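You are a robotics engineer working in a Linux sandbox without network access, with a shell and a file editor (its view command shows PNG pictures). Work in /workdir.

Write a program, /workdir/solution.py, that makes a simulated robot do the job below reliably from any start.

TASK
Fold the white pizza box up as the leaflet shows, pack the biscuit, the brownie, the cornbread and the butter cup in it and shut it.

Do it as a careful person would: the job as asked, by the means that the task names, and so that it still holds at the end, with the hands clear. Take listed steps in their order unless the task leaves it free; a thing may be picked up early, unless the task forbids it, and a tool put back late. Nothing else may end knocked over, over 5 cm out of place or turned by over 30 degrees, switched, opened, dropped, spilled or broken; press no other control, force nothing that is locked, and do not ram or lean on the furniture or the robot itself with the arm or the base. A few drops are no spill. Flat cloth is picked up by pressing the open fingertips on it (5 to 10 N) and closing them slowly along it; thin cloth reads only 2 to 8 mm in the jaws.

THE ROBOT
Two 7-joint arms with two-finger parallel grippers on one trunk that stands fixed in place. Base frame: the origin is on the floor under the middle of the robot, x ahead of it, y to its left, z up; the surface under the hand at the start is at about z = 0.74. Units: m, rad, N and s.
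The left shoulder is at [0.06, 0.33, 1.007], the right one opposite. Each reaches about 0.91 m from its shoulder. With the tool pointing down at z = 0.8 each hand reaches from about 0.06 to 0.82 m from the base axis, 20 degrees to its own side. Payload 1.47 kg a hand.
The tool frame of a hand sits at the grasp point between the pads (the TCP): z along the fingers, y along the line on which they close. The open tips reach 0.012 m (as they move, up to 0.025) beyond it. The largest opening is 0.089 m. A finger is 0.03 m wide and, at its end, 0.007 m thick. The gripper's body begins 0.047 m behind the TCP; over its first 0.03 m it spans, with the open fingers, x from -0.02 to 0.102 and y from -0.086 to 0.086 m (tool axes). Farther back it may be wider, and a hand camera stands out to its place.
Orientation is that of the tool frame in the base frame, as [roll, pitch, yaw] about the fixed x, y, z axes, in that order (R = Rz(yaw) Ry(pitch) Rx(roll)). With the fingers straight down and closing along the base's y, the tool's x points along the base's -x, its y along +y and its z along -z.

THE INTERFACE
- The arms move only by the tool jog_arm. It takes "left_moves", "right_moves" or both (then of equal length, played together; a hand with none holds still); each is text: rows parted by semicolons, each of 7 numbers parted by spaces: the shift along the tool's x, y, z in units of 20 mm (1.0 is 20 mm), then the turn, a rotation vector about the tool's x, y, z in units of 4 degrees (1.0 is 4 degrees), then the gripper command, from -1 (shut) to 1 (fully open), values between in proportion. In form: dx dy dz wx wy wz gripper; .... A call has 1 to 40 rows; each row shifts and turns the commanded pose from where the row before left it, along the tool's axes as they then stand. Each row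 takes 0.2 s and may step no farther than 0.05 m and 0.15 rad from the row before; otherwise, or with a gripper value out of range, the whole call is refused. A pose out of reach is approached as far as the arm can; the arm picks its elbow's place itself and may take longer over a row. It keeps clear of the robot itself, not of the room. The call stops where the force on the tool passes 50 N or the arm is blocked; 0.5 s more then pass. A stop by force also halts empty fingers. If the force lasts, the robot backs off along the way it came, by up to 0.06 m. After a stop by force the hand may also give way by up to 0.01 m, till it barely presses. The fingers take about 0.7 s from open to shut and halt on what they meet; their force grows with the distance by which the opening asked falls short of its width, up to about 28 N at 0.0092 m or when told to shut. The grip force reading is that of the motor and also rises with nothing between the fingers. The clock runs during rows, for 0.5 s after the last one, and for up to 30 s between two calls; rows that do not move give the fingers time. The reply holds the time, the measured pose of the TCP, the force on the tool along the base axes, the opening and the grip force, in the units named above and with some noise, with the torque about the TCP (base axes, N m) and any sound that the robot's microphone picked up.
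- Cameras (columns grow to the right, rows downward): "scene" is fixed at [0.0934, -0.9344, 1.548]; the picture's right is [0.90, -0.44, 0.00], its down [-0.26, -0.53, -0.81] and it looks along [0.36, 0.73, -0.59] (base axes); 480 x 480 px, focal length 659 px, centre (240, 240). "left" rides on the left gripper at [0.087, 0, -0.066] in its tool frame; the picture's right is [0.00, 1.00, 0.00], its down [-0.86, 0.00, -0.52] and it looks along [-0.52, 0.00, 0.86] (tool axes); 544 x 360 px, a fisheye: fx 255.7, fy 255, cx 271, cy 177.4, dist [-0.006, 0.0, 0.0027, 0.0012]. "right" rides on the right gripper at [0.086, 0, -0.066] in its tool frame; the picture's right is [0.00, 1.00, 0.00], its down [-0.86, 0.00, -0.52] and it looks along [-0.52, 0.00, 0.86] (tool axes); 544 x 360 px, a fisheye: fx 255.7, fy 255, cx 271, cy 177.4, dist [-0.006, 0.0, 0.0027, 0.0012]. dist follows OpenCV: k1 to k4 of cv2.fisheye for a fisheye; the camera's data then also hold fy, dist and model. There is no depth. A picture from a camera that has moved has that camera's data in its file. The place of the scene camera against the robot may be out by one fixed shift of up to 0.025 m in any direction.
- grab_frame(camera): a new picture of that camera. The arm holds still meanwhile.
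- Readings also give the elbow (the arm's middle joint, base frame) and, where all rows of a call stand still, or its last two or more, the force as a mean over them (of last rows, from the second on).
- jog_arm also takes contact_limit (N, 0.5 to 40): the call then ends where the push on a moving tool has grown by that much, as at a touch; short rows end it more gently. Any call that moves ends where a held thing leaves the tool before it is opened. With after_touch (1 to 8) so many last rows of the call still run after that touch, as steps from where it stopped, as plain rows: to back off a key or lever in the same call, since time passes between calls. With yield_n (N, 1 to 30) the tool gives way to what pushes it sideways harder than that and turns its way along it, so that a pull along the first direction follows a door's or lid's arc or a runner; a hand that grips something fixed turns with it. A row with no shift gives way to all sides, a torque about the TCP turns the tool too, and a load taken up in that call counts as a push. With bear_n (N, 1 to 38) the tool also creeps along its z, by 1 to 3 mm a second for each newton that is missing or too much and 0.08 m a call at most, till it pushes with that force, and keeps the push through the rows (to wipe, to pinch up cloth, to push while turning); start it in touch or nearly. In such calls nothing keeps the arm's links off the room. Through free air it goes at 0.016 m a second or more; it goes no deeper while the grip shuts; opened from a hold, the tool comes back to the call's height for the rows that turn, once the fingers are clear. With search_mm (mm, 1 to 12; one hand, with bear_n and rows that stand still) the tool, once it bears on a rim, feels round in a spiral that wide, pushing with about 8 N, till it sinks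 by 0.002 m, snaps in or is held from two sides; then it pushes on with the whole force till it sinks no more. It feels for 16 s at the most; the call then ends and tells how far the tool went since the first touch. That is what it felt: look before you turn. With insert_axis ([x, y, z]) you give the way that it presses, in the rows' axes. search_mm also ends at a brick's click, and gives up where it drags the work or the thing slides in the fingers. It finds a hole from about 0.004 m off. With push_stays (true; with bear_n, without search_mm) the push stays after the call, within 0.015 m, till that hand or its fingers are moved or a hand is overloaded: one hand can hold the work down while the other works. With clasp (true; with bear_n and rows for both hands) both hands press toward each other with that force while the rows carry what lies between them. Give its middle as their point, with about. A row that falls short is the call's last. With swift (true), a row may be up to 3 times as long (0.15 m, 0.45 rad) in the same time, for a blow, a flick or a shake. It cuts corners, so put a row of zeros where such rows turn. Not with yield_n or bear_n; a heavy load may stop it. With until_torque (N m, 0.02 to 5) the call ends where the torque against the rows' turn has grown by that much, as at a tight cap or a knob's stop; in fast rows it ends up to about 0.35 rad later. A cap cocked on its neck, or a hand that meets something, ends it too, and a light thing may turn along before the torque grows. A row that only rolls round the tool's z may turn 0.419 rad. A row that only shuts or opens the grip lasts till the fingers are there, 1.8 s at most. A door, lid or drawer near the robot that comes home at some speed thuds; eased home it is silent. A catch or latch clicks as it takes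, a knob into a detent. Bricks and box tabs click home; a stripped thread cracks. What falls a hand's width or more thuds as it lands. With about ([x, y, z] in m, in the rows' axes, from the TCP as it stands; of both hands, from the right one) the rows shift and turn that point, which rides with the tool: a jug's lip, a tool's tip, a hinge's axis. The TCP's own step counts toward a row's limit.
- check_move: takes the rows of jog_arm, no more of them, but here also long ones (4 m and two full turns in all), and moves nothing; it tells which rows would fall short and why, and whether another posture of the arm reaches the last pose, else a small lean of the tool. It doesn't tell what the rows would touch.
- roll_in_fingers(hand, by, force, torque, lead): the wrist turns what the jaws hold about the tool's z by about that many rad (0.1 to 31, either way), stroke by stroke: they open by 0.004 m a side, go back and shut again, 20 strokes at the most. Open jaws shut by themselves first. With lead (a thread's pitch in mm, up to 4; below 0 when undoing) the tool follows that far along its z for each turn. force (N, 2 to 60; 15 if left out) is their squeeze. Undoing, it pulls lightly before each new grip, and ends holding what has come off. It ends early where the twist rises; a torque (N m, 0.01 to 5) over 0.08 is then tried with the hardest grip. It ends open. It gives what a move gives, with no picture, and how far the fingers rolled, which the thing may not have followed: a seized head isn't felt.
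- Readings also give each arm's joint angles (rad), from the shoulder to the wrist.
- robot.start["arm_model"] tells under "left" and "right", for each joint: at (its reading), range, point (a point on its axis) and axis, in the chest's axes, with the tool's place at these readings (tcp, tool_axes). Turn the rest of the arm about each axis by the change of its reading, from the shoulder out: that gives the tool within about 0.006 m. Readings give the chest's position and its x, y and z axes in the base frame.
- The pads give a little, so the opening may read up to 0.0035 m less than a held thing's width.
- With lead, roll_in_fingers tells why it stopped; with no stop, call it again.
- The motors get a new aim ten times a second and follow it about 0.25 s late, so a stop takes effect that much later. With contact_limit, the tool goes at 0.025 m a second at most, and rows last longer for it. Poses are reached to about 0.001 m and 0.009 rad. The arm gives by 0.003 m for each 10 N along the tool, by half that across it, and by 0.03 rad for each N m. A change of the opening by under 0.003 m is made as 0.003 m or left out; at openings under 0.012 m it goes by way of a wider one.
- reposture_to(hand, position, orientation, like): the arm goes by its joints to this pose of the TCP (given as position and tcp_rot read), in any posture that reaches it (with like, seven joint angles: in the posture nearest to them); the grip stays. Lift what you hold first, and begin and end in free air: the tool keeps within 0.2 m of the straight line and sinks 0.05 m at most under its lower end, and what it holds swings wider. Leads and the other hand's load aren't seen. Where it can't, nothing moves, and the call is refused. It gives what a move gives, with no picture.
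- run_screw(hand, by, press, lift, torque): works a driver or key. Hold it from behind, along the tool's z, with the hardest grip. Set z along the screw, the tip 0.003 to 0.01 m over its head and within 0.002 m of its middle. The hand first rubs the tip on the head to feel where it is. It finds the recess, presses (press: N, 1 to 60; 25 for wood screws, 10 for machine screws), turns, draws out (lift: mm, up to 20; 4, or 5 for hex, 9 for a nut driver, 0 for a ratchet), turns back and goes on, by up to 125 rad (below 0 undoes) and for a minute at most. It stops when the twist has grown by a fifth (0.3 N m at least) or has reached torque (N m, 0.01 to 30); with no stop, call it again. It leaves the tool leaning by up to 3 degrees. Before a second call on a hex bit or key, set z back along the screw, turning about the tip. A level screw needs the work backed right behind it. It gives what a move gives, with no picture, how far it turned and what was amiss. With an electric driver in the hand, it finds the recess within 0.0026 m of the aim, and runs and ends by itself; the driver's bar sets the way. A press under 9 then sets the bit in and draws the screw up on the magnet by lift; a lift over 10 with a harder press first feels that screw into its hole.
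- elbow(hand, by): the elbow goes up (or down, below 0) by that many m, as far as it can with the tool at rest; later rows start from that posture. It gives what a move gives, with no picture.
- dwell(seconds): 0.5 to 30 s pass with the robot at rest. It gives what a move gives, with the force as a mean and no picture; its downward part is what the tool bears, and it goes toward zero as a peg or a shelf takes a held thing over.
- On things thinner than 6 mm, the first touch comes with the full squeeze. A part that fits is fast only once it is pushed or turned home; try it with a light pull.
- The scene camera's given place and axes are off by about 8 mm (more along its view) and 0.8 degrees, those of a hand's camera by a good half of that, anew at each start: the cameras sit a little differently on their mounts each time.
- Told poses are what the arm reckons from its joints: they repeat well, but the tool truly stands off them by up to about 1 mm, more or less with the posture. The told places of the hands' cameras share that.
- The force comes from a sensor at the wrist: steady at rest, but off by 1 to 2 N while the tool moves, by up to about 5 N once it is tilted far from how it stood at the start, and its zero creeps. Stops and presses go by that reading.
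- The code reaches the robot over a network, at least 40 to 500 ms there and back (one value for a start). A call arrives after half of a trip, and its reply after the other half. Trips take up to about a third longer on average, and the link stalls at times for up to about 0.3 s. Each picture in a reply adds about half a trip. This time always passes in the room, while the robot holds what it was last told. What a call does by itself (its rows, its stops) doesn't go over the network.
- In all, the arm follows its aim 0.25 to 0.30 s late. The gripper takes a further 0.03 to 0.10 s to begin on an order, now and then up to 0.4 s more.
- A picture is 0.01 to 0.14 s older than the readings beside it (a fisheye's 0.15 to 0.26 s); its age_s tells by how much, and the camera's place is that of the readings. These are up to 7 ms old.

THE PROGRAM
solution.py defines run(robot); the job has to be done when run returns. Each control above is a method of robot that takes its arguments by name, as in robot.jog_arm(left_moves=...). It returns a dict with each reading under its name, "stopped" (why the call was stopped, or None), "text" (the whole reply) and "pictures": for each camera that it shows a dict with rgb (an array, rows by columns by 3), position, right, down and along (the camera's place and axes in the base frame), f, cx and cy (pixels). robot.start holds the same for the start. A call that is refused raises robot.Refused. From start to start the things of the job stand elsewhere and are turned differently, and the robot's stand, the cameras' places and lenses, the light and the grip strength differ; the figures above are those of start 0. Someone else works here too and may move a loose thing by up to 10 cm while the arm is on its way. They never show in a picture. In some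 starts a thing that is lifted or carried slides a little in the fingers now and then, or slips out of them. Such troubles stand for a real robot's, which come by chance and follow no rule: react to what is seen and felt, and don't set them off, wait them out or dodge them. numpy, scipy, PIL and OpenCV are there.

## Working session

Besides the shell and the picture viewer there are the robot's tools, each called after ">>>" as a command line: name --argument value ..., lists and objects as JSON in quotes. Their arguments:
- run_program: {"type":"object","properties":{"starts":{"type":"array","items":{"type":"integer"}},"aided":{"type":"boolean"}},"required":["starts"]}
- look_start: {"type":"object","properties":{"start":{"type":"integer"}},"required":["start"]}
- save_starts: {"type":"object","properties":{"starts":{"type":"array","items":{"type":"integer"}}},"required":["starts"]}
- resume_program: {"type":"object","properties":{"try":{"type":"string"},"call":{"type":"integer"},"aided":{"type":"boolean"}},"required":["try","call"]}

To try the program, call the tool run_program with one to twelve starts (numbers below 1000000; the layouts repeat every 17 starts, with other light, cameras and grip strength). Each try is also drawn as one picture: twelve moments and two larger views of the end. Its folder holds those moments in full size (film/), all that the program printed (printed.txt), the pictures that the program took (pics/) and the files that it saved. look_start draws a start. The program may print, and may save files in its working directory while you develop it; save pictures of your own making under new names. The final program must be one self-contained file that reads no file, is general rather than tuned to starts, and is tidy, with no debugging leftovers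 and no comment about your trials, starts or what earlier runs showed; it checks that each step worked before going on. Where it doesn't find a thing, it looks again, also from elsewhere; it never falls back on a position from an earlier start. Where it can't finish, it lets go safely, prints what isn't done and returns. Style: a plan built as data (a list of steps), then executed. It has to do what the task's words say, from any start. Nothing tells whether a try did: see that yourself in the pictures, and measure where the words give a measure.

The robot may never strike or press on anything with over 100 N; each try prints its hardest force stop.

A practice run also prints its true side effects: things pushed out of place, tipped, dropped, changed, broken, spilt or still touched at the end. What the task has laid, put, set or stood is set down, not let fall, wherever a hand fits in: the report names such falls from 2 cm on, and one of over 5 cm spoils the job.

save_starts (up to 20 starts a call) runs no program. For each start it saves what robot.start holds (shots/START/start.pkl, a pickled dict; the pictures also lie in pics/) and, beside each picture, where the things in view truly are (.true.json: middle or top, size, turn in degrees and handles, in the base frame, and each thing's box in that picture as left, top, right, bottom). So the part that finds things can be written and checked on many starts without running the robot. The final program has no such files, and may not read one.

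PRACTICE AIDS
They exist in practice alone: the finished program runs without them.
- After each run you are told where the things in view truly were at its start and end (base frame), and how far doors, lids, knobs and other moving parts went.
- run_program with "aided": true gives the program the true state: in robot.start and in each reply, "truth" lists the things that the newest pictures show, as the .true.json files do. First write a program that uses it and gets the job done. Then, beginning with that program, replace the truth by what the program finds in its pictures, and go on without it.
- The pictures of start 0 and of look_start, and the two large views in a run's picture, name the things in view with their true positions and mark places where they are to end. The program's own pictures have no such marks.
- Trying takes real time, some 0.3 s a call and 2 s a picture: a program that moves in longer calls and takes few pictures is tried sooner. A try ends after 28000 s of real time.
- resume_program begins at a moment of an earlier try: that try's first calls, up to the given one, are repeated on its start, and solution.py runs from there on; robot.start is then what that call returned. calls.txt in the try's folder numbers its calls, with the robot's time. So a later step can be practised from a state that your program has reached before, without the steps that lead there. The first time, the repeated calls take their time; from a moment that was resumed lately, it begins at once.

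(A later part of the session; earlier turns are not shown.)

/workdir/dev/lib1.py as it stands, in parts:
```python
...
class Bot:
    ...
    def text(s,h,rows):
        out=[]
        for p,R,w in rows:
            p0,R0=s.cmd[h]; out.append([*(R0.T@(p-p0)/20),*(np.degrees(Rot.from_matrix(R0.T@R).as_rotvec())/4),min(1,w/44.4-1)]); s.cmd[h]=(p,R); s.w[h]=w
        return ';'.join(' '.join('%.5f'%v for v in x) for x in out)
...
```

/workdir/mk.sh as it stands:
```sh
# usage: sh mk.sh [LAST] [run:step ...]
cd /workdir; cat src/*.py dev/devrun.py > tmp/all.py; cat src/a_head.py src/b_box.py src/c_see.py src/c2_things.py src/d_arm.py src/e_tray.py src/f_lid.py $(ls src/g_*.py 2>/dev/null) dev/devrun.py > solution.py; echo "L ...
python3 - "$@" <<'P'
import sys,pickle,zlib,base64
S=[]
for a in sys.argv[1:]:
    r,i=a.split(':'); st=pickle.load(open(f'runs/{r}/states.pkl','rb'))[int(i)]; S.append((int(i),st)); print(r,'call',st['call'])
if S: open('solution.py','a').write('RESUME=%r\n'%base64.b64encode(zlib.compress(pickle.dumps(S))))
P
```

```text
truly, at the start (base frame, m): white pizza box middle [0.641, -0.22, 0.741], turned -174.0 degrees; biscuit middle [0.491, 0.078, 0.752], turned -39.0 degrees; white pizza box inside top [0.641, -0.222, 0.743], turned -174.0 degrees; brownie middle [0.598, 0.11, 0.751], turned -68.0 degrees; cornbread middle [0.761, 0.054, 0.752], turned -98.0 degrees; butter cup middle [0.882, 0.089, 0.75], turned -74.0 degrees; white pizza box right side middle [0.526, -0.232, 0.741], turned to 0.0 degrees (shut 90.0, open 0.0); white pizza box right front ear middle [0.514, -0.11, 0.741], turned to -0.0 degrees (shut 90.0, open 0.0); white pizza box right back ear middle [0.538, -0.351, 0.741], turned to 0.0 degrees (shut 90.0, open 0.0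); white pizza box inner wall middle [0.624, -0.046, 0.741], turned to 0.0 degrees (shut 90.0, open 0.0); white pizza box front wall middle [0.629, -0.1, 0.741], turned to -0.0 degrees (shut 90.0, open 0.0); white pizza box wall top middle [0.627, -0.073, 0.741], turned to -0.0 degrees (shut 90.0, open 0.0); white pizza box back wall middle [0.653, -0.341, 0.741], turned to -0.0 degrees (shut 90.0, open 0.0); white pizza box right lid wing middle [0.559, -0.469, 0.741], turned to 0.0 degrees (shut 90.0, open 0.0); white pizza box left side middle [0.756, -0.209, 0.741], turned to 0.0 degrees (shut 90.0, open 0.0); white pizza box left front ear middle [0.744, -0.087, 0.741], turned to -0.0 degrees (shut 90.0, open 0.0)
truly, at the end (base frame, m): white pizza box inside top [0.566, -0.2, 0.743], turned 172.0 degrees; white pizza box back wall middle [0.553, -0.295, 0.766], turned to 87.5 degrees (shut 90.0, open 0.0); white pizza box right lid wing middle [0.479, -0.191, 0.769], turned to 87.7 degrees (shut 90.0, open 0.0); white pizza box lid middle [0.565, -0.206, 0.788], turned to 93.3 degrees (shut 90.0, open 0.0); white pizza box right side middle [0.475, -0.186, 0.766], turned to 89.4 degrees (shut 90.0, open 0.0); sausage slice middle [0.666, 0.445, 0.745], turned 60.0 degrees; white pizza box left lid wing middle [0.652, -0.215, 0.769], turned to 87.7 degrees (shut 90.0, open 0.0); sausage slice middle [0.666, 0.525, 0.745], turned 10.0 degrees; thyme bunch middle [0.537, -0.671, 0.763], turned -142.0 degrees; white pizza box left side middle [0.657, -0.211, 0.766], turned to 89.3 degrees (shut 90.0, open 0.0); white pizza box wall top middle [0.579, -0.106, 0.79], turned to 81.3 degrees (shut 90.0, open 0.0); white pizza box lid flap middle [0.578, -0.114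, 0.767], turned to 86.4 degrees (shut 90.0, open 0.0); small jalapeno middle [0.609, -0.668, 0.764], turned -127.0 degrees; white pizza box inner wall middle [0.578, -0.11, 0.767], turned to 97.7 degrees (shut 90.0, open 0.0); white pizza box front wall middle [0.579, -0.103, 0.766], turned to 89.5 degrees (shut 90.0, open 0.0); small peeled onion middle [0.679, -0.651, 0.77], turned -90.0 degrees
truly, parts that move: white pizza box right side turns from 90 (shut) to 0 (open) degrees: 0 at the start, 0 to 135.7 on the way, 89.4 at the end; white pizza box right front ear turns from 90 (shut) to 0 (open) degrees: -0 at the start, -2.5 to 113.3 on the way, 89.6 at the end; white pizza box right back ear turns from 90 (shut) to 0 (open) degrees: 0 at the start, -2.5 to 160.5 on the way, 90 at the end; white pizza box inner wall turns from 90 (shut) to 0 (open) degrees: 0 at the start, 0 to 107 on the way, 97.7 at the end; white pizza box front wall turns from 90 (shut) to 0 (open) degrees: -0 at the start, -0 to 90.7 on the way, 89.5 at the end; white pizza box wall top turns from 90 (shut) to 0 (open) degrees: -0 at the start, -0 to 97.8 on the way, 81.3 at the end; white pizza box back wall turns from 90 (shut) to 0 (open) degrees: -0 at the start, -0.2 to 90.5 on the way, 87.5 at the end; white pizza box right lid wing turns from 90 (shut) to 0 (open) degrees: 0 at the start, 0 to 100 on the way, 87.7 at the end
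The box is folded, packed and shut.

start 107: the program ran to its end; ended at 884 s after 364 calls; force stops 0; side effects: none; picture: runs/062_start107/film.png
truly, at the start (base frame, m): white pizza box middle [0.546, -0.208, 0.741], turned 159.0 degrees; biscuit middle [0.464, 0.107, 0.752], turned 69.0 degrees; white pizza box inside top [0.546, -0.209, 0.743], turned 159.0 degrees; brownie middle [0.688, 0.01, 0.751], turned -129.0 degrees; cornbread middle [0.871, 0.097, 0.752], turned 62.0 degrees; butter cup middle [0.753, 0.095, 0.75], turned -29.0 degrees; white pizza box right side middle [0.438, -0.167, 0.741], turned to 0.0 degrees (shut 90.0, open 0.0); white pizza box right front ear middle [0.481, -0.052, 0.741], turned to -0.0 degrees (shut 90.0, open 0.0); white pizza box right back ear middle [0.396, -0.28, 0.741], turned to 0.0 degrees (shut 90.0, open 0.0); white pizza box front wall middle [0.589, -0.095, 0.741], turned to -0.0 degrees (shut 90.0, open 0.0); white pizza box back wall middle [0.504, -0.321, 0.741], turned to -0.0 degrees (shut 90.0, open 0.0); white pizza box wall top middle [0.598, -0.069, 0.741], turned to -0.0 degrees (shut 90.0, open 0.0); white pizza box inner wall middle [0.608, -0.044, 0.741], turned to 0.0 degrees (shut 90.0, open 0.0); white pizza box left side middle [0.654, -0.248, 0.741], turned to 0.0 degrees (shut 90.0, open 0.0); white pizza box right lid wing middle [0.363, -0.395, 0.741], turned to 0.0 degrees (shut 90.0, open 0.0); white pizza box left front ear middle [0.697, -0.134, 0.741], turned to -0.0 degrees (shut 90.0, open 0.0)
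truly, at the end (base frame, m): white pizza box inside top [0.544, -0.179, 0.743], turned 173.0 degrees; white pizza box back wall middle [0.533, -0.274, 0.766], turned to 87.6 degrees (shut 90.0, open 0.0); white pizza box lid middle [0.544, -0.184, 0.789], turned to 92.9 degrees (shut 90.0, open 0.0); white pizza box right lid wing middle [0.457, -0.171, 0.77], turned to 87.7 degrees (shut 90.0, open 0.0); white pizza box right side middle [0.453, -0.166, 0.766], turned to 89.3 degrees (shut 90.0, open 0.0); thyme bunch middle [0.487, -0.671, 0.763], turned -142.0 degrees; white pizza box left lid wing middle [0.631, -0.192, 0.77], turned to 87.7 degrees (shut 90.0, open 0.0); white pizza box left side middle [0.636, -0.188, 0.766], turned to 89.3 degrees (shut 90.0, open 0.0); small jalapeno middle [0.559, -0.668, 0.764], turned -127.0 degrees; small peeled onion middle [0.629, -0.651, 0.77], turned -90.0 degrees; white pizza box wall top middle [0.556, -0.084, 0.79], turned to 81.4 degrees (shut 90.0, open 0.0); white pizza box lid flap middle [0.555, -0.093, 0.768], turned to 86.8 degrees (shut 90.0, open 0.0); white pizza box inner wall middle [0.555, -0.088, 0.767], turned to 97.7 degrees (shut 90.0, open 0.0); white pizza box front wall middle [0.556, -0.081, 0.766], turned to 89.5 degrees (shut 90.0, open 0.0); pick block middle [0.753, 0.485, 0.754], turned 0.0 degrees; small checkered board middle [0.553, -0.717, 0.747], turned -90.0 degrees
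truly, parts that move: white pizza box right side turns from 90 (shut) to 0 (open) degrees: 0 at the start, 0 to 136.1 on the way, 89.3 at the end; white pizza box right front ear turns from 90 (shut) to 0 (open) degrees: -0 at the start, -3.3 to 112.4 on the way, 89.6 at the end; white pizza box right back ear turns from 90 (shut) to 0 (open) degrees: 0 at the start, -3.2 to 172 on the way, 90.8 at the end; white pizza box front wall turns from 90 (shut) to 0 (open) degrees: -0 at the start, -0 to 90.6 on the way, 89.5 at the end; white pizza box back wall turns from 90 (shut) to 0 (open) degrees: -0 at the start, -0.2 to 90.5 on the way, 87.6 at the end; white pizza box wall top turns from 90 (shut) to 0 (open) degrees: -0 at the start, -0 to 97.9 on the way, 81.4 at the end; white pizza box inner wall turns from 90 (shut) to 0 (open) degrees: 0 at the start, 0 to 109.3 on the way, 97.7 at the end; white pizza box left side turns from 90 (shut) to 0 (open) degrees: 0 at the start, 0 to 136.4 on the way, 89.3 at the end
The box is folded, packed and shut.

start 108: the program ran to its end; ended at 787 s after 355 calls; force stops 0; side effects: none; picture: runs/062_start108/film.png
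truly, at the start (base frame, m): white pizza box middle [0.553, -0.237, 0.741], turned -179.0 degrees; biscuit middle [0.346, -0.074, 0.752], turned -74.0 degrees; white pizza box inside top [0.553, -0.238, 0.743], turned -179.0 degrees; brownie middle [0.353, 0.058, 0.751], turned -129.0 degrees; cornbread middle [0.517, 0.037, 0.752], turned 78.0 degrees; butter cup middle [0.673, -0.015, 0.75], turned 46.0 degrees; white pizza box right back ear middle [0.44, -0.359, 0.741], turned to 0.0 degrees (shut 90.0, open 0.0); white pizza box right side middle [0.437, -0.239, 0.741], turned to 0.0 degrees (shut 90.0, open 0.0); white pizza box back wall middle [0.555, -0.358, 0.741], turned to -0.0 degrees (shut 90.0, open 0.0); white pizza box right lid wing middle [0.452, -0.478, 0.741], turned to 0.0 degrees (shut 90.0, open 0.0); white pizza box lid middle [0.557, -0.473, 0.741], turned to 0.0 degrees (shut 90.0, open 0.0); white pizza box right front ear middle [0.435, -0.117, 0.741], turned to -0.0 degrees (shut 90.0, open 0.0); white pizza box left back ear middle [0.67, -0.355, 0.741], turned to 0.0 degrees (shut 90.0, open 0.0); white pizza box front wall middle [0.55, -0.116, 0.741], turned to -0.0 degrees (shut 90.0, open 0.0); white pizza box left side middle [0.668, -0.234, 0.741], turned to 0.0 degrees (shut 90.0, open 0.0); white pizza box wall top middle [0.549, -0.089, 0.741], turned to -0.0 degrees (shut 90.0, open 0.0)
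truly, at the end (base frame, m): white pizza box inside top [0.527, -0.216, 0.743], turned 175.0 degrees; white pizza box back wall middle [0.518, -0.311, 0.766], turned to 88.5 degrees (shut 90.0, open 0.0); sausage slice middle [0.516, 0.395, 0.745], turned 60.0 degrees; sausage slice middle [0.516, 0.475, 0.745], turned 10.0 degrees; white pizza box lid middle [0.527, -0.221, 0.788], turned to 92.1 degrees (shut 90.0, open 0.0); white pizza box right lid wing middle [0.44, -0.209, 0.77], turned to 87.8 degrees (shut 90.0, open 0.0); white pizza box right side middle [0.436, -0.206, 0.766], turned to 89.7 degrees (shut 90.0, open 0.0); pick block middle [0.653, 0.435, 0.754], turned 0.0 degrees; white pizza box left lid wing middle [0.614, -0.226, 0.77], turned to 87.7 degrees (shut 90.0, open 0.0); white pizza box left side middle [0.619, -0.223, 0.766], turned to 89.2 degrees (shut 90.0, open 0.0); white pizza box wall top middle [0.536, -0.121, 0.79], turned to 81.4 degrees (shut 90.0, open 0.0); white pizza box lid flap middle [0.535, -0.129, 0.768], turned to 87.8 degrees (shut 90.0, open 0.0); white pizza box inner wall middle [0.536, -0.125, 0.767], turned to 97.6 degrees (shut 90.0, open 0.0); white pizza box front wall middle [0.536, -0.118, 0.766], turned to 89.5 degrees (shut 90.0, open 0.0); small peeled onion middle [0.529, -0.701, 0.77], turned -90.0 degrees; small jalapeno middle [0.459, -0.718, 0.764], turned -127.0 degrees
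truly, parts that move: white pizza box right back ear turns from 90 (shut) to 0 (open) degrees: 0 at the start, -3.5 to 159.2 on the way, 89.5 at the end; white pizza box right side turns from 90 (shut) to 0 (open) degrees: 0 at the start, 0 to 136.2 on the way, 89.7 at the end; white pizza box back wall turns from 90 (shut) to 0 (open) degrees: -0 at the start, -0.1 to 90.5 on the way, 88.5 at the end; white pizza box right lid wing turns from 90 (shut) to 0 (open) degrees: 0 at the start, 0 to 103.1 on the way, 87.8 at the end; white pizza box lid turns from 90 (shut) to 0 (open) degrees: 0 at the start, -1.4 to 92.1 on the way, 92.1 at the end; white pizza box right front ear turns from 90 (shut) to 0 (open) degrees: -0 at the start, -3.5 to 111.6 on the way, 89.6 at the end; white pizza box left back ear turns from 90 (shut) to 0 (open) degrees: 0 at the start, -2.6 to 156.5 on the way, 89.5 at the end; white pizza box front wall turns from 90 (shut) to 0 (open) degrees: -0 at the start, -0 to 90.6 on the way, 89.5 at the end
The box is folded, packed and shut.

start 109: the program ran to its end; ended at 842 s after 357 calls; force stops 0; side effects: none; picture: runs/062_start109/film.png
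truly, at the start (base frame, m): white pizza box middle [0.539, -0.199, 0.741], turned -173.0 degrees; biscuit middle [0.362, 0.042, 0.752], turned -5.0 degrees; white pizza box inside top [0.539, -0.2, 0.743], turned -173.0 degrees; brownie middle [0.566, 0.069, 0.751], turned 75.0 degrees; cornbread middle [0.655, 0.039, 0.752], turned -110.0 degrees; butter cup middle [0.784, 0.098, 0.75], turned 9.0 degrees; white pizza box left side middle [0.653, -0.184, 0.741], turned to 0.0 degrees (shut 90.0, open 0.0); white pizza box left back ear middle [0.668, -0.304, 0.741], turned to 0.0 degrees (shut 90.0, open 0.0); white pizza box back wall middle [0.554, -0.318, 0.741], turned to -0.0 degrees (shut 90.0, open 0.0); leaflet middle [0.848, -0.204, 0.873], turned -100.0 degrees; white pizza box left front ear middle [0.638, -0.063, 0.741], turned to -0.0 degrees (shut 90.0, open 0.0); white pizza box front wall middle [0.523, -0.079, 0.741], turned to -0.0 degrees (shut 90.0, open 0.0); white pizza box right side middle [0.424, -0.213, 0.741], turned to 0.0 degrees (shut 90.0, open 0.0); white pizza box right back ear middle [0.439, -0.332, 0.741], turned to 0.0 degrees (shut 90.0, open 0.0); white pizza box wall top middle [0.52, -0.052, 0.741], turned to -0.0 degrees (shut 90.0, open 0.0); white pizza box left lid wing middle [0.673, -0.423, 0.741], turned to 0.0 degrees (shut 90.0, open 0.0)
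truly, at the end (base frame, m): white pizza box inside top [0.512, -0.17, 0.743], turned 180.0 degrees; sausage slice middle [0.516, 0.445, 0.745], turned 60.0 degrees; white pizza box back wall middle [0.511, -0.265, 0.766], turned to 88.3 degrees (shut 90.0, open 0.0); sausage slice middle [0.516, 0.525, 0.745], turned 10.0 degrees; white pizza box lid middle [0.512, -0.175, 0.788], turned to 92.6 degrees (shut 90.0, open 0.0); white pizza box right side middle [0.42, -0.167, 0.766], turned to 89.4 degrees (shut 90.0, open 0.0); pick block middle [0.653, 0.485, 0.754], turned 0.0 degrees; small peeled onion middle [0.529, -0.651, 0.77], turned -90.0 degrees; small jalapeno middle [0.459, -0.668, 0.764], turned -127.0 degrees; thyme bunch middle [0.387, -0.671, 0.763], turned -142.0 degrees; white pizza box left lid wing middle [0.6, -0.172, 0.769], turned to 87.7 degrees (shut 90.0, open 0.0); white pizza box left side middle [0.604, -0.169, 0.766], turned to 89.3 degrees (shut 90.0, open 0.0); white pizza box wall top middle [0.513, -0.075, 0.79], turned to 81.5 degrees (shut 90.0, open 0.0); small peeled onion middle [0.523, -0.717, 0.77], turned -50.0 degrees; white pizza box inner wall middle [0.513, -0.078, 0.767], turned to 97.6 degrees (shut 90.0, open 0.0); small checkered board middle [0.453, -0.717, 0.747], turned -90.0 degrees
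truly, parts that move: white pizza box left side turns from 90 (shut) to 0 (open) degrees: 0 at the start, 0 to 135.9 on the way, 89.3 at the end; white pizza box left back ear turns from 90 (shut) to 0 (open) degrees: 0 at the start, -2.9 to 154.7 on the way, 89.5 at the end; white pizza box back wall turns from 90 (shut) to 0 (open) degrees: -0 at the start, -0.2 to 90.5 on the way, 88.3 at the end; white pizza box left front ear turns from 90 (shut) to 0 (open) degrees: -0 at the start, -2.9 to 112 on the way, 89.6 at the end; white pizza box front wall turns from 90 (shut) to 0 (open) degrees: -0 at the start, -0 to 90.7 on the way, 89.5 at the end; white pizza box right side turns from 90 (shut) to 0 (open) degrees: 0 at the start, 0 to 136.3 on the way, 89.4 at the end; white pizza box right back ear turns from 90 (shut) to 0 (open) degrees: 0 at the start, -3.7 to 160.6 on the way, 90 at the end; white pizza box wall top turns from 90 (shut) to 0 (open) degrees: -0 at the start, -0 to 97.5 on the way, 81.5 at the end
The box is folded, packed and shut.

start 110: the program ran to its end; ended at 901 s after 363 calls; force stops 0; side effects: none; picture: runs/062_start110/film.png
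truly, at the start (base frame, m): white pizza box middle [0.455, -0.169, 0.741], turned 156.0 degrees; biscuit middle [0.653, 0.131, 0.752], turned 86.0 degrees; white pizza box inside top [0.455, -0.17, 0.743], turned 156.0 degrees; brownie middle [0.465, 0.108, 0.751], turned -85.0 degrees; cornbread middle [0.686, 0.045, 0.752], turned -51.0 degrees; butter cup middle [0.399, 0.071, 0.75], turned 87.0 degrees; white pizza box right side middle [0.35, -0.122, 0.741], turned to 0.0 degrees (shut 90.0, open 0.0); white pizza box front wall middle [0.504, -0.059, 0.741], turned to -0.0 degrees (shut 90.0, open 0.0); white pizza box wall top middle [0.516, -0.034, 0.741], turned to -0.0 degrees (shut 90.0, open 0.0); white pizza box back wall middle [0.406, -0.279, 0.741], turned to -0.0 degrees (shut 90.0, open 0.0); white pizza box left side middle [0.561, -0.216, 0.741], turned to 0.0 degrees (shut 90.0, open 0.0); white pizza box right front ear middle [0.4, -0.01, 0.741], turned to -0.0 degrees (shut 90.0, open 0.0); white pizza box right back ear middle [0.301, -0.232, 0.741], turned to 0.0 degrees (shut 90.0, open 0.0); white pizza box inner wall middle [0.527, -0.009, 0.741], turned to 0.0 degrees (shut 90.0, open 0.0); white pizza box left front ear middle [0.611, -0.104, 0.741], turned to -0.0 degrees (shut 90.0, open 0.0); white pizza box left back ear middle [0.512, -0.326, 0.741], turned to 0.0 degrees (shut 90.0, open 0.0)
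truly, at the end (base frame, m): white pizza box inside top [0.542, -0.123, 0.743], turned 179.0 degrees; white pizza box back wall middle [0.541, -0.218, 0.766], turned to 88.7 degrees (shut 90.0, open 0.0); small peeled onion middle [0.529, -0.601, 0.77], turned -90.0 degrees; small jalapeno middle [0.459, -0.618, 0.764], turned -127.0 degrees; thyme bunch middle [0.387, -0.621, 0.763], turned -142.0 degrees; white pizza box right lid wing middle [0.454, -0.123, 0.77], turned to 87.7 degrees (shut 90.0, open 0.0); white pizza box lid middle [0.542, -0.127, 0.789], turned to 91.6 degrees (shut 90.0, open 0.0); small peeled onion middle [0.523, -0.667, 0.77], turned -50.0 degrees; white pizza box right side middle [0.45, -0.12, 0.766], turned to 89.2 degrees (shut 90.0, open 0.0); small checkered board middle [0.453, -0.667, 0.747], turned -90.0 degrees; small jalapeno middle [0.454, -0.716, 0.764], turned 37.0 degrees; scallion bunch middle [0.387, -0.715, 0.764], turned -128.0 degrees; white pizza box left lid wing middle [0.629, -0.125, 0.77], turned to 87.7 degrees (shut 90.0, open 0.0); white pizza box left side middle [0.633, -0.122, 0.766], turned to 89.2 degrees (shut 90.0, open 0.0); small peeled onion middle [0.529, -0.733, 0.77], turned -10.0 degrees
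truly, parts that move: white pizza box right side turns from 90 (shut) to 0 (open) degrees: 0 at the start, 0 to 136.6 on the way, 89.2 at the end; white pizza box front wall turns from 90 (shut) to 0 (open) degrees: -0 at the start, -0 to 90.6 on the way, 89.5 at the end; white pizza box wall top turns from 90 (shut) to 0 (open) degrees: -0 at the start, -0 to 97.6 on the way, 81.3 at the end; white pizza box back wall turns from 90 (shut) to 0 (open) degrees: -0 at the start, -0.1 to 90.5 on the way, 88.7 at the end; white pizza box left side turns from 90 (shut) to 0 (open) degrees: 0 at the start, 0 to 135.8 on the way, 89.2 at the end; white pizza box right front ear turns from 90 (shut) to 0 (open) degrees: -0 at the start, -4.4 to 113.4 on the way, 89.6 at the end; white pizza box right back ear turns from 90 (shut) to 0 (open) degrees: 0 at the start, -4.4 to 172 on the way, 97.4 at the end; white pizza box inner wall turns from 90 (shut) to 0 (open) degrees: 0 at the start, 0 to 110.3 on the way, 97.7 at the end
The box is folded, packed and shut.

start 111: the program ran to its end; ended at 836 s after 354 calls; force stops 0; side effects: none; picture: runs/062_start111/film.png
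truly, at the start (base frame, m): white pizza box middle [0.572, -0.25, 0.741], turned 171.0 degrees; biscuit middle [0.495, 0.035, 0.752], turned 25.0 degrees; white pizza box inside top [0.571, -0.251, 0.743], turned 171.0 degrees; brownie middle [0.638, 0.008, 0.751], turned 81.0 degrees; cornbread middle [0.733, 0.001, 0.752], turned -173.0 degrees; butter cup middle [0.826, 0.038, 0.75], turned 12.0 degrees; white pizza box right back ear middle [0.439, -0.351, 0.741], turned to 0.0 degrees (shut 90.0, open 0.0); white pizza box back wall middle [0.553, -0.369, 0.741], turned to -0.0 degrees (shut 90.0, open 0.0); white pizza box right lid wing middle [0.431, -0.47, 0.741], turned to 0.0 degrees (shut 90.0, open 0.0); white pizza box lid middle [0.536, -0.483, 0.741], turned to 0.0 degrees (shut 90.0, open 0.0); white pizza box right side middle [0.457, -0.232, 0.741], turned to 0.0 degrees (shut 90.0, open 0.0); white pizza box left back ear middle [0.668, -0.386, 0.741], turned to 0.0 degrees (shut 90.0, open 0.0); white pizza box left lid wing middle [0.64, -0.502, 0.741], turned to 0.0 degrees (shut 90.0, open 0.0); white pizza box left side middle [0.686, -0.267, 0.741], turned to 0.0 degrees (shut 90.0, open 0.0); white pizza box lid flap middle [0.519, -0.593, 0.741], turned to 0.0 degrees (shut 90.0, open 0.0); white pizza box right front ear middle [0.476, -0.111, 0.741], turned to -0.0 degrees (shut 90.0, open 0.0)
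truly, at the end (base frame, m): white pizza box inside top [0.536, -0.222, 0.743], turned 175.0 degrees; white pizza box back wall middle [0.527, -0.318, 0.766], turned to 87.7 degrees (shut 90.0, open 0.0); white pizza box lid middle [0.536, -0.227, 0.789], turned to 92.6 degrees (shut 90.0, open 0.0); white pizza box right lid wing middle [0.449, -0.216, 0.77], turned to 87.7 degrees (shut 90.0, open 0.0); white pizza box right side middle [0.445, -0.212, 0.766], turned to 89.4 degrees (shut 90.0, open 0.0); white pizza box left lid wing middle [0.623, -0.232, 0.77], turned to 87.7 degrees (shut 90.0, open 0.0); white pizza box left side middle [0.628, -0.229, 0.766], turned to 89.2 degrees (shut 90.0, open 0.0); white pizza box wall top middle [0.545, -0.127, 0.79], turned to 82.5 degrees (shut 90.0, open 0.0); white pizza box lid flap middle [0.545, -0.135, 0.769], turned to 87.1 degrees (shut 90.0, open 0.0); white pizza box inner wall middle [0.545, -0.131, 0.767], turned to 96.5 degrees (shut 90.0, open 0.0); white pizza box front wall middle [0.546, -0.124, 0.766], turned to 89.4 degrees (shut 90.0, open 0.0); thyme bunch middle [0.487, -0.721, 0.763], turned -142.0 degrees; pick block middle [0.753, 0.435, 0.754], turned 0.0 degrees; small jalapeno middle [0.559, -0.718, 0.764], turned -127.0 degrees; small peeled onion middle [0.629, -0.701, 0.77], turned -90.0 degrees
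truly, parts that move: white pizza box right back ear turns from 90 (shut) to 0 (open) degrees: 0 at the start, -4 to 159.1 on the way, 89.4 at the end; white pizza box back wall turns from 90 (shut) to 0 (open) degrees: -0 at the start, -0.1 to 90.5 on the way, 87.7 at the end; white pizza box right lid wing turns from 90 (shut) to 0 (open) degrees: 0 at the start, 0 to 99.6 on the way, 87.7 at the end; white pizza box lid turns from 90 (shut) to 0 (open) degrees: 0 at the start, -2.2 to 92.6 on the way, 92.6 at the end; white pizza box right side turns from 90 (shut) to 0 (open) degrees: 0 at the start, 0 to 136.4 on the way, 89.4 at the end; white pizza box left back ear turns from 90 (shut) to 0 (open) degrees: 0 at the start, -2.9 to 155.5 on the way, 89.4 at the end; white pizza box left lid wing turns from 90 (shut) to 0 (open) degrees: 0 at the start, 0 to 108.4 on the way, 87.7 at the end; white pizza box left side turns from 90 (shut) to 0 (open) degrees: 0 at the start, 0 to 135.9 on the way, 89.2 at the end
The box is folded, packed and shut.
```

```bash
cd /workdir && cp solution.py tmp/final_v1.py && ls runs/062_start105 runs/062_start105/film && ls runs/062_start105/pics | tail -32 | tr '\n' ' '; tail -60 runs/062_start105/calls.txt | cut -c1-70 | grep grab
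```

```text
runs/062_start105:
calls.txt
film
film.png
pics
printed.txt
solution.py

runs/062_start105/film:
00_0s.png
01_42s.png
02_77s.png
03_113s.png
04_157s.png
05_229s.png
06_287s.png
07_404s.png
08_505s.png
09_699s.png
10_825s.png
11_958s.png
347_left.json 347_left.png 349_left.json 349_left.png 355_left.json 355_left.png 361_left.json 361_left.png 363_left.json 363_left.png 366_left.json 366_left.png 368_left.json 368_left.png 374_left.json 374_left.png 380_left.json 380_left.png 383_right.json 383_right.png 386_left.json 386_left.png 393_right.json 393_right.png 414_left.json 414_left.png 415_right.json 415_right.png 428_left.json 428_left.png 429_right.json 429_right.png 326 797.2 s grab_frame
332 806.5 s grab_frame
335 816.5 s grab_frame
337 825.1 s grab_frame
344 839.2 s grab_frame
364 894.0 s grab_frame
365 894.5 s grab_frame
377 944.7 s grab_frame
378 945.2 s grab_frame
```

View /workdir/runs/062_start110/film.png

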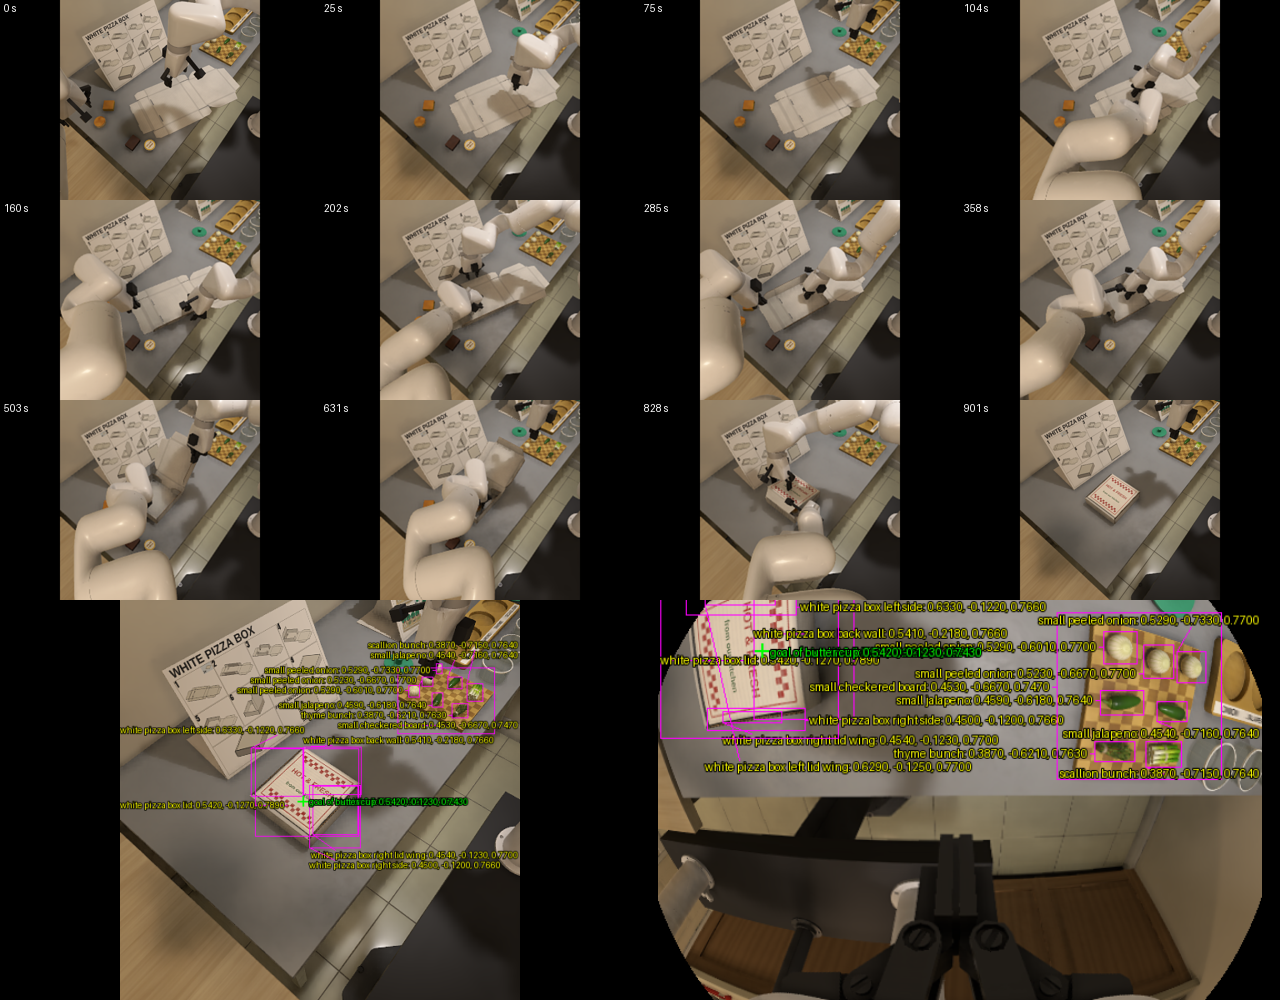

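```bash
cd /workdir && cat > dev/mont.py <<'EOF'
import sys,glob
from PIL import Image,ImageDraw
ds=sorted(glob.glob('runs/'+sys.argv[1])); W,H=240,200
im=Image.new('RGB',(W*6,H*((len(ds)+2)//3)))
for i,d in enumerate(ds):
    L=sorted(glob.glob(d+'/pics/*_left.png'))
    for j,f in enumerate((L[-3],L[-1])):
        p=Image.open(f).crop((110,0,434,270)).resize((W,H)); ImageDraw.Draw(p).text((3,3),d[-3:],fill='cyan')
        im.paste(p,((i%3*2+j)*W,i//3*H))
im.save('tmp/mont_%s.png'%sys.argv[1][:3])
EOF
python3 dev/mont.py "062*"
```

```text
(no output)
```

View /workdir/tmp/mont_062.png

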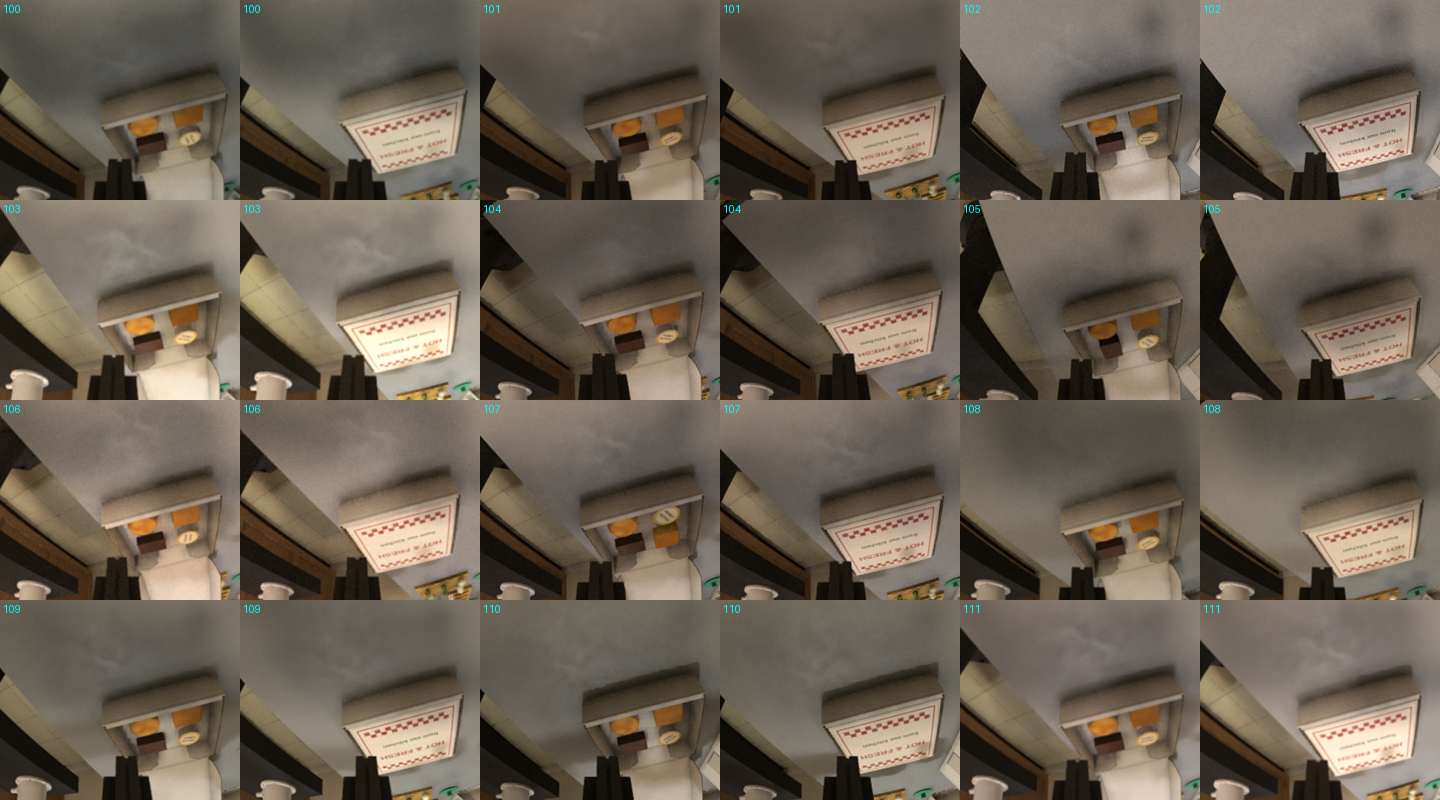

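```bash
cd /workdir && sh mk.sh 17 && cat lg.sh && grep -h "^ear" runs/056*/log.txt | cut -c1-110 | awk 'NR%4==2'
```

```text
# usage: sh lg.sh run from-step [to-step]
cd /workdir; for d in runs/$1; do echo == $d; sed -n "/^#${2:-[0-9]*} /,/^#${3:-99} /p" $d/log.txt | grep -Ev "^push|^walk|^peak|!! LT[0-9]*\$" | sed -E 's/^(#[0-9]+) .* call/\1 call/' | cut -c1-260; done
ear 0 R[-63.2 -62.5 10.1] F[0.7 -0.5 0.6] e[-0.7 1.2 -0.7] ns=77 nbe=159
ear 0 R[-63.1 -62.8 10. ] F[-0. -0.2 0.2] e[-0.7 0.8 0.3] ns=78 nbe=158
ear 0 R[-64.1 -61.8 10.1] F[0.2 -0.3 -0.2] e[0.7 0.7 0.4] ns=77 nbe=161
ear 0 R[-62.7 -62.8 10. ] F[0.4 -0.3 0.4] e[1.1 -0.4 0.2] ns=77 nbe=159
ear 0 R[-63.6 -62.4 10.7] F[0.3 0. -0.2] e[0.9 0.1 0.5] ns=77 nbe=160
ear 0 R[-62.9 -62.2 10.9] F[0.5 0.1 0.2] e[-0.1 -0.5 0.2] ns=76 nbe=158
ear -12 R[-63.2 -62.3 9.4] F[0.5 0.4 1. ] e[8. 6. 4.6] ns=75 nbe=172
ear 0 R[-63.7 -62.1 10.2] F[1.1 -0.2 0.4] e[0.1 0.2 -0.3] ns=77 nbe=160
ear -10 R[-63.9 -61.9 10.7] F[1.5 0.9 1.4] e[7.8 6.3 4.7] ns=72 nbe=172
ear 0 R[-63.5 -62.6 9.5] F[-0.2 0.2 -0.4] e[0.9 0.2 -0.1] ns=77 nbe=160
ear 0 R[-62.4 -62. 10.4] F[1. -0. 0.3] e[0.3 -0.4 0.3] ns=76 nbe=159
```

>>> run_program --starts '[105,110]' --aided true

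```text
start 105: the program ran to its end; ended at 657 s after 259 calls; force stops 0; side effects: pie box front is still touched; pie box inner is still touched; picture: runs/063_start105/film.png
truly, at the start (base frame, m): white pizza box middle [0.481, 0.019, 0.741], turned -173.0 degrees; biscuit middle [0.331, 0.182, 0.752], turned -37.0 degrees; white pizza box inside top [0.481, 0.018, 0.743], turned -173.0 degrees; brownie middle [0.483, 0.279, 0.751], turned 165.0 degrees; cornbread middle [0.682, 0.19, 0.752], turned 49.0 degrees; butter cup middle [0.404, 0.271, 0.75], turned -17.0 degrees; white pizza box left side middle [0.595, 0.034, 0.741], turned to 0.0 degrees (shut 90.0, open 0.0); white pizza box back wall middle [0.496, -0.1, 0.741], turned to -0.0 degrees (shut 90.0, open 0.0); white pizza box left back ear middle [0.611, -0.085, 0.741], turned to 0.0 degrees (shut 90.0, open 0.0); white pizza box front wall middle [0.465, 0.139, 0.741], turned to -0.0 degrees (shut 90.0, open 0.0); white pizza box right side middle [0.366, 0.004, 0.741], turned to 0.0 degrees (shut 90.0, open 0.0); white pizza box left front ear middle [0.579, 0.156, 0.741], turned to -0.0 degrees (shut 90.0, open 0.0); white pizza box right back ear middle [0.382, -0.115, 0.741], turned to 0.0 degrees (shut 90.0, open 0.0); white pizza box wall top middle [0.462, 0.166, 0.741], turned to -0.0 degrees (shut 90.0, open 0.0); white pizza box lid middle [0.511, -0.215, 0.741], turned to 0.0 degrees (shut 90.0, open 0.0); leaflet middle [0.814, -0.088, 0.873], turned -101.0 degrees
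truly, at the end (base frame, m): white pizza box middle [0.481, 0.009, 0.742], turned -167.0 degrees; biscuit middle [0.331, 0.182, 0.752], turned -37.0 degrees; white pizza box inside top [0.481, 0.007, 0.743], turned -167.0 degrees; brownie middle [0.483, 0.279, 0.751], turned 165.0 degrees; cornbread middle [0.682, 0.19, 0.752], turned 49.0 degrees; butter cup middle [0.404, 0.271, 0.75], turned -17.0 degrees; white pizza box wall top middle [0.461, 0.1, 0.79], turned to 82.0 degrees (shut 90.0, open 0.0); white pizza box inner wall middle [0.461, 0.097, 0.767], turned to 98.5 degrees (shut 90.0, open 0.0); white pizza box front wall middle [0.46, 0.103, 0.766], turned to 89.6 degrees (shut 90.0, open 0.0); white pizza box left front ear middle [0.522, 0.114, 0.766], turned to 89.6 degrees (shut 90.0, open 0.0); white pizza box left side middle [0.571, 0.029, 0.766], turned to 88.8 degrees (shut 90.0, open 0.0); white pizza box right side middle [0.392, -0.011, 0.766], turned to 89.8 degrees (shut 90.0, open 0.0); white pizza box lid flap middle [0.545, -0.278, 0.882], turned to 57.3 degrees (shut 90.0, open 0.0); white pizza box left back ear middle [0.565, -0.069, 0.766], turned to 88.0 degrees (shut 90.0, open 0.0); white pizza box right back ear middle [0.438, -0.096, 0.766], turned to 89.5 degrees (shut 90.0, open 0.0); white pizza box back wall middle [0.506, -0.105, 0.754], turned to 32.4 degrees (shut 90.0, open 0.0)
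truly, parts that move: white pizza box left side turns from 90 (shut) to 0 (open) degrees: 0 at the start, 0 to 134.7 on the way, 88.8 at the end; white pizza box back wall turns from 90 (shut) to 0 (open) degrees: -0 at the start, -0 to 35.5 on the way, 32.4 at the end; white pizza box left back ear turns from 90 (shut) to 0 (open) degrees: 0 at the start, -1 to 156.2 on the way, 88 at the end; white pizza box front wall turns from 90 (shut) to 0 (open) degrees: -0 at the start, -0 to 90.7 on the way, 89.6 at the end; white pizza box right side turns from 90 (shut) to 0 (open) degrees: 0 at the start, 0 to 137.2 on the way, 89.8 at the end; white pizza box left front ear turns from 90 (shut) to 0 (open) degrees: -0 at the start, -1 to 113.7 on the way, 89.6 at the end; white pizza box right back ear turns from 90 (shut) to 0 (open) degrees: 0 at the start, -5.6 to 158.4 on the way, 89.5 at the end; white pizza box wall top turns from 90 (shut) to 0 (open) degrees: -0 at the start, -0 to 97.6 on the way, 82 at the end
Could not fold the far wing in: the right hand met something on its way.

start 110: the program ran to its end; ended at 587 s after 238 calls; force stops 0; side effects: pie box front is still touched; pie box inner is still touched; picture: runs/063_start110/film.png
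truly, at the start (base frame, m): white pizza box middle [0.455, -0.169, 0.741], turned 156.0 degrees; biscuit middle [0.653, 0.131, 0.752], turned 86.0 degrees; white pizza box inside top [0.455, -0.17, 0.743], turned 156.0 degrees; brownie middle [0.465, 0.108, 0.751], turned -85.0 degrees; cornbread middle [0.686, 0.045, 0.752], turned -51.0 degrees; butter cup middle [0.399, 0.071, 0.75], turned 87.0 degrees; white pizza box right side middle [0.35, -0.122, 0.741], turned to 0.0 degrees (shut 90.0, open 0.0); white pizza box front wall middle [0.504, -0.059, 0.741], turned to -0.0 degrees (shut 90.0, open 0.0); white pizza box wall top middle [0.516, -0.034, 0.741], turned to -0.0 degrees (shut 90.0, open 0.0); white pizza box back wall middle [0.406, -0.279, 0.741], turned to -0.0 degrees (shut 90.0, open 0.0); white pizza box left side middle [0.561, -0.216, 0.741], turned to 0.0 degrees (shut 90.0, open 0.0); white pizza box right front ear middle [0.4, -0.01, 0.741], turned to -0.0 degrees (shut 90.0, open 0.0); white pizza box right back ear middle [0.301, -0.232, 0.741], turned to 0.0 degrees (shut 90.0, open 0.0); white pizza box inner wall middle [0.527, -0.009, 0.741], turned to 0.0 degrees (shut 90.0, open 0.0); white pizza box left front ear middle [0.611, -0.104, 0.741], turned to -0.0 degrees (shut 90.0, open 0.0); white pizza box left back ear middle [0.512, -0.326, 0.741], turned to 0.0 degrees (shut 90.0, open 0.0)
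truly, at the end (base frame, m): white pizza box middle [0.537, -0.13, 0.742], turned -180.0 degrees; biscuit middle [0.653, 0.131, 0.752], turned 86.0 degrees; white pizza box inside top [0.537, -0.131, 0.743], turned -180.0 degrees; brownie middle [0.465, 0.108, 0.751], turned -85.0 degrees; cornbread middle [0.686, 0.045, 0.752], turned -51.0 degrees; butter cup middle [0.399, 0.071, 0.75], turned 87.0 degrees; white pizza box wall top middle [0.536, -0.036, 0.79], turned to 81.6 degrees (shut 90.0, open 0.0); white pizza box inner wall middle [0.536, -0.039, 0.767], turned to 98.9 degrees (shut 90.0, open 0.0); white pizza box front wall middle [0.536, -0.033, 0.766], turned to 89.6 degrees (shut 90.0, open 0.0); white pizza box left front ear middle [0.599, -0.036, 0.766], turned to 89.6 degrees (shut 90.0, open 0.0); white pizza box left side middle [0.629, -0.129, 0.766], turned to 88.9 degrees (shut 90.0, open 0.0); white pizza box right side middle [0.445, -0.13, 0.766], turned to 89.7 degrees (shut 90.0, open 0.0); white pizza box lid flap middle [0.538, -0.418, 0.89], turned to 56.9 degrees (shut 90.0, open 0.0); white pizza box right back ear middle [0.472, -0.221, 0.766], turned to 95.6 degrees (shut 90.0, open 0.0); white pizza box left back ear middle [0.602, -0.223, 0.766], turned to 88.1 degrees (shut 90.0, open 0.0); white pizza box back wall middle [0.537, -0.246, 0.755], turned to 34.7 degrees (shut 90.0, open 0.0)
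truly, parts that move: white pizza box right side turns from 90 (shut) to 0 (open) degrees: 0 at the start, 0 to 137.4 on the way, 89.7 at the end; white pizza box front wall turns from 90 (shut) to 0 (open) degrees: -0 at the start, -0 to 90.6 on the way, 89.6 at the end; white pizza box wall top turns from 90 (shut) to 0 (open) degrees: -0 at the start, -0 to 97.6 on the way, 81.6 at the end; white pizza box back wall turns from 90 (shut) to 0 (open) degrees: -0 at the start, -0.1 to 34.7 on the way, 34.7 at the end; white pizza box left side turns from 90 (shut) to 0 (open) degrees: 0 at the start, 0 to 136.8 on the way, 88.9 at the end; white pizza box right front ear turns from 90 (shut) to 0 (open) degrees: -0 at the start, -5.9 to 114.1 on the way, 89.6 at the end; white pizza box right back ear turns from 90 (shut) to 0 (open) degrees: 0 at the start, -5.9 to 169.3 on the way, 95.6 at the end; white pizza box inner wall turns from 90 (shut) to 0 (open) degrees: 0 at the start, 0 to 109.7 on the way, 98.9 at the end
```

```bash
cd /workdir && sh lg.sh "063_start110" 3 8 | cut -c1-200; sh lg.sh "063_start105" 12 16 | cut -c1-220
```

```text
== runs/063_start110
#3 call 56 t=131 -8,38,11,70 -19,31,76,-30
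shift [50.3 20.6 0.7] e[0.5 -0.1 -0.3]
 loc 0.87 1 e[-0.4 -0.3 -0.4]
pinch 2.8 R[-90.4 -34.6 15. ] F[0. -0.5 1.6] e[1. -0.8 0.6] ns=90
pinch 2.8 R[-90.7 -33.9 14.8] F[-1. -0.5 3.2] e[1.4 -0.4 -0. ]
 loc 0.96 1 e[0.5 -0.7 0.1] ns=80
#4 call 69 t=171 -9,37,6,69 0,25,46,-83
 loc 0.92 1 e[0.4 -1.5 0. ]
 loc 0.94 1 e[0.5 -1.5 0. ]
 loc 0.93 1 e[0.7 -1.2 0.3] fs=80 ffe=-1
changed [98.2 97. ] e[0.7 -1.2 0.3]
#5 call 94 t=229 -1,45,-6,19 -43,27,36,58
ear 0 R[64.1 -60.8 10.8] F[-0.4 -0.2 -0.1] e[0.7 -1.2 0.3] fs=75 fbe=155
changed [84.3 78.4] e[0.7 -1.2 0.3] fbe=88
#6 call 102 t=250 -1,45,-6,19 -42,52,-2,96
ear -10 R[-62.2 -62.5 11.1] F[0.5 0.1 0.3] e[6.8 4.8 3.3] ns=77 nbe=169
changed [64.7 90.2] e[6.8 4.8 3.3] nbe=96
#7 call 110 t=266 -2,45,-6,19 -40,58,27,81
 loc 0.92 1 e[0.1 -1.2 0.5]
 loc 0.88 1 e[0.5 -0.5 0.5]
ear 12 L[48.9 92.2 10.7] F[-0.6 0.4 0.1] e[-0.4 -0.9 -0.5] fs=84 ffe=112
changed [84.9 96.2] e[-0.4 -0.9 -0.5] fs=79 ffe=62
#8 call 125 t=303 17,24,-25,93 -31,49,41,3
== runs/063_start105
#12 call 180 t=447 24,5,-1,36 6,32,34,-92
shift [4.2 1.3 7.5] e[0.4 -0.6 0.2]
pinch 2.7 R[-91.2 -35.9 13.3] F[-0.6 -0.6 -0.3] e[1. -1.2 -0.4]
 loc 0.87 1 e[0.7 -1. 0.1]
#13 call 184 t=455 13,-1,26,79 0,31,32,-99
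 loc 0.88 1 e[0.7 -1.1 0.1]
pinch 9.7 L[-0.6 93. 17.3] F[-0.3 0.1 0.2] e[0.7 -1.1 0.1]
under R[-111.1 -259.2 67.6] F[-1.7 -1.1 -3.1] e[0.4 2.1 0.1]
pinch 3.2 R[-111. -244.2 132. ] F[-2.3 -3.6 -3. ] e[-0.3 -0.8 0.1] lid=7
hooked e[-0.3 -0.8 0.1]
pinch 2.7 R[-110.5 -69.5 197.5] F[0.1 -0.7 -2.8] e[0.7 -1.1 0.1] lid=9
raised e[-0.5 -1.8 0.1] lid=2
#14 call 203 t=507 22,7,-3,45 -11,13,54,-41
pinch 3.2 R[-82.4 -182.1 182.4] F[-0.8 -0.3 -1.1] e[0.7 -1.1 0.1] nw=100
#15 call 208 t=522 23,7,-4,46 -27,31,36,36
 loc 0.71 1 e[0.7 -1.1 0.1]
FAIL the right hand met something on its way [('fold_wing', 1418), ('take_wing', 1371), ('ease_to', 673)]
at L[-0.6 93. 17. ] F[0.4 -0.3 -0.1] R[111.7 -263.1 117.2] F[-2.3 -1.3 -1. ] e[-0.3 -0.8 0.1] lid=-1
[array([ 23.,  17.,   7., 130.,  -4.,  33.,  46.]), array([-38.,  56.,  45.,  78.,  17.,  75., -23.])]
#15 call 223 t=557 -9,-2,-1,-10 -11,-0,0,-11
 loc 0.84 1 e[0.7 -1.8 0.4] nw=57
pinch 9.7 L[1.5 92. 18.7] F[-0.1 0.9 3.3] e[-0.3 -1.6 0.4] bw=35
 loc 0.63 1 bw~33 e[-0.3 -1.6 0.4]
pinch 2.7 R[110.2 -263.3 107.7] F[-2.3 -2.6 0.2] e[-0.3 -1.6 0.4]
pinch 3.2 R[81.8 -250.3 128. ] F[-1.9 -3.4 0.6] e[-0.3 -1.6 -0.6] fwg=100 fl=-3
#16 call 242 t=609 3,26,-15,53 -30,26,33,-89
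```

```bash
cd /workdir && sed -n '/^#15 /,/^at/p' runs/063_start105/log.txt | head -12 | cut -c1-250; sed -n 208,218p runs/063_start105/calls.txt | cut -c1-200; sed -n '/^#6 /,/^#7/p' runs/063_start110/log.txt | cut -c1-250
```

```text
#15 fold the far wing in call 208 t=522 23,7,-4,46 -27,31,36,36
 loc 0.71 1 e[0.7 -1.1 0.1]
FAIL the right hand met something on its way [('fold_wing', 1418), ('take_wing', 1371), ('ease_to', 673)]
at L[-0.6 93. 17. ] F[0.4 -0.3 -0.1] R[111.7 -263.1 117.2] F[-2.3 -1.3 -1. ] e[-0.3 -0.8 0.1] lid=-1
#15 fold the far wing in call 223 t=557 -9,-2,-1,-10 -11,-0,0,-11
 loc 0.84 1 e[0.7 -1.8 0.4] nw=57
pinch 9.7 L[1.5 92. 18.7] F[-0.1 0.9 3.3] e[-0.3 -1.6 0.4] bw=35
 loc 0.63 1 bw~33 e[-0.3 -1.6 0.4]
pinch 2.7 R[110.2 -263.3 107.7] F[-2.3 -2.6 0.2] e[-0.3 -1.6 0.4]
pinch 3.2 R[81.8 -250.3 128. ] F[-1.9 -3.4 0.6] e[-0.3 -1.6 -0.6] fwg=100 fl=-3
#16 fold the flap in call 242 t=609 3,26,-15,53 -30,26,33,-89
 loc 0.63 1 bw~31 e[-0.3 -1.5 0.4] fwg=57 fl=-1
208 522.1 s jog_arm
209 526.0 s jog_arm
210 526.4 s grab_frame
211 534.2 s jog_arm
212 537.0 s jog_arm
213 537.4 s grab_frame
214 537.9 s grab_frame
215 538.5 s grab_frame
216 540.1 s jog_arm
217 544.2 s jog_arm
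218 546.3 s reposture_to
#6 turn the near back ear in call 102 t=250 -1,45,-6,19 -42,52,-2,96
ear -10 R[-62.2 -62.5 11.1] F[0.5 0.1 0.3] e[6.8 4.8 3.3] ns=77 nbe=169
changed [64.7 90.2] e[6.8 4.8 3.3] nbe=96
#7 turn the far front ear in call 110 t=266 -2,45,-6,19 -40,58,27,81
```

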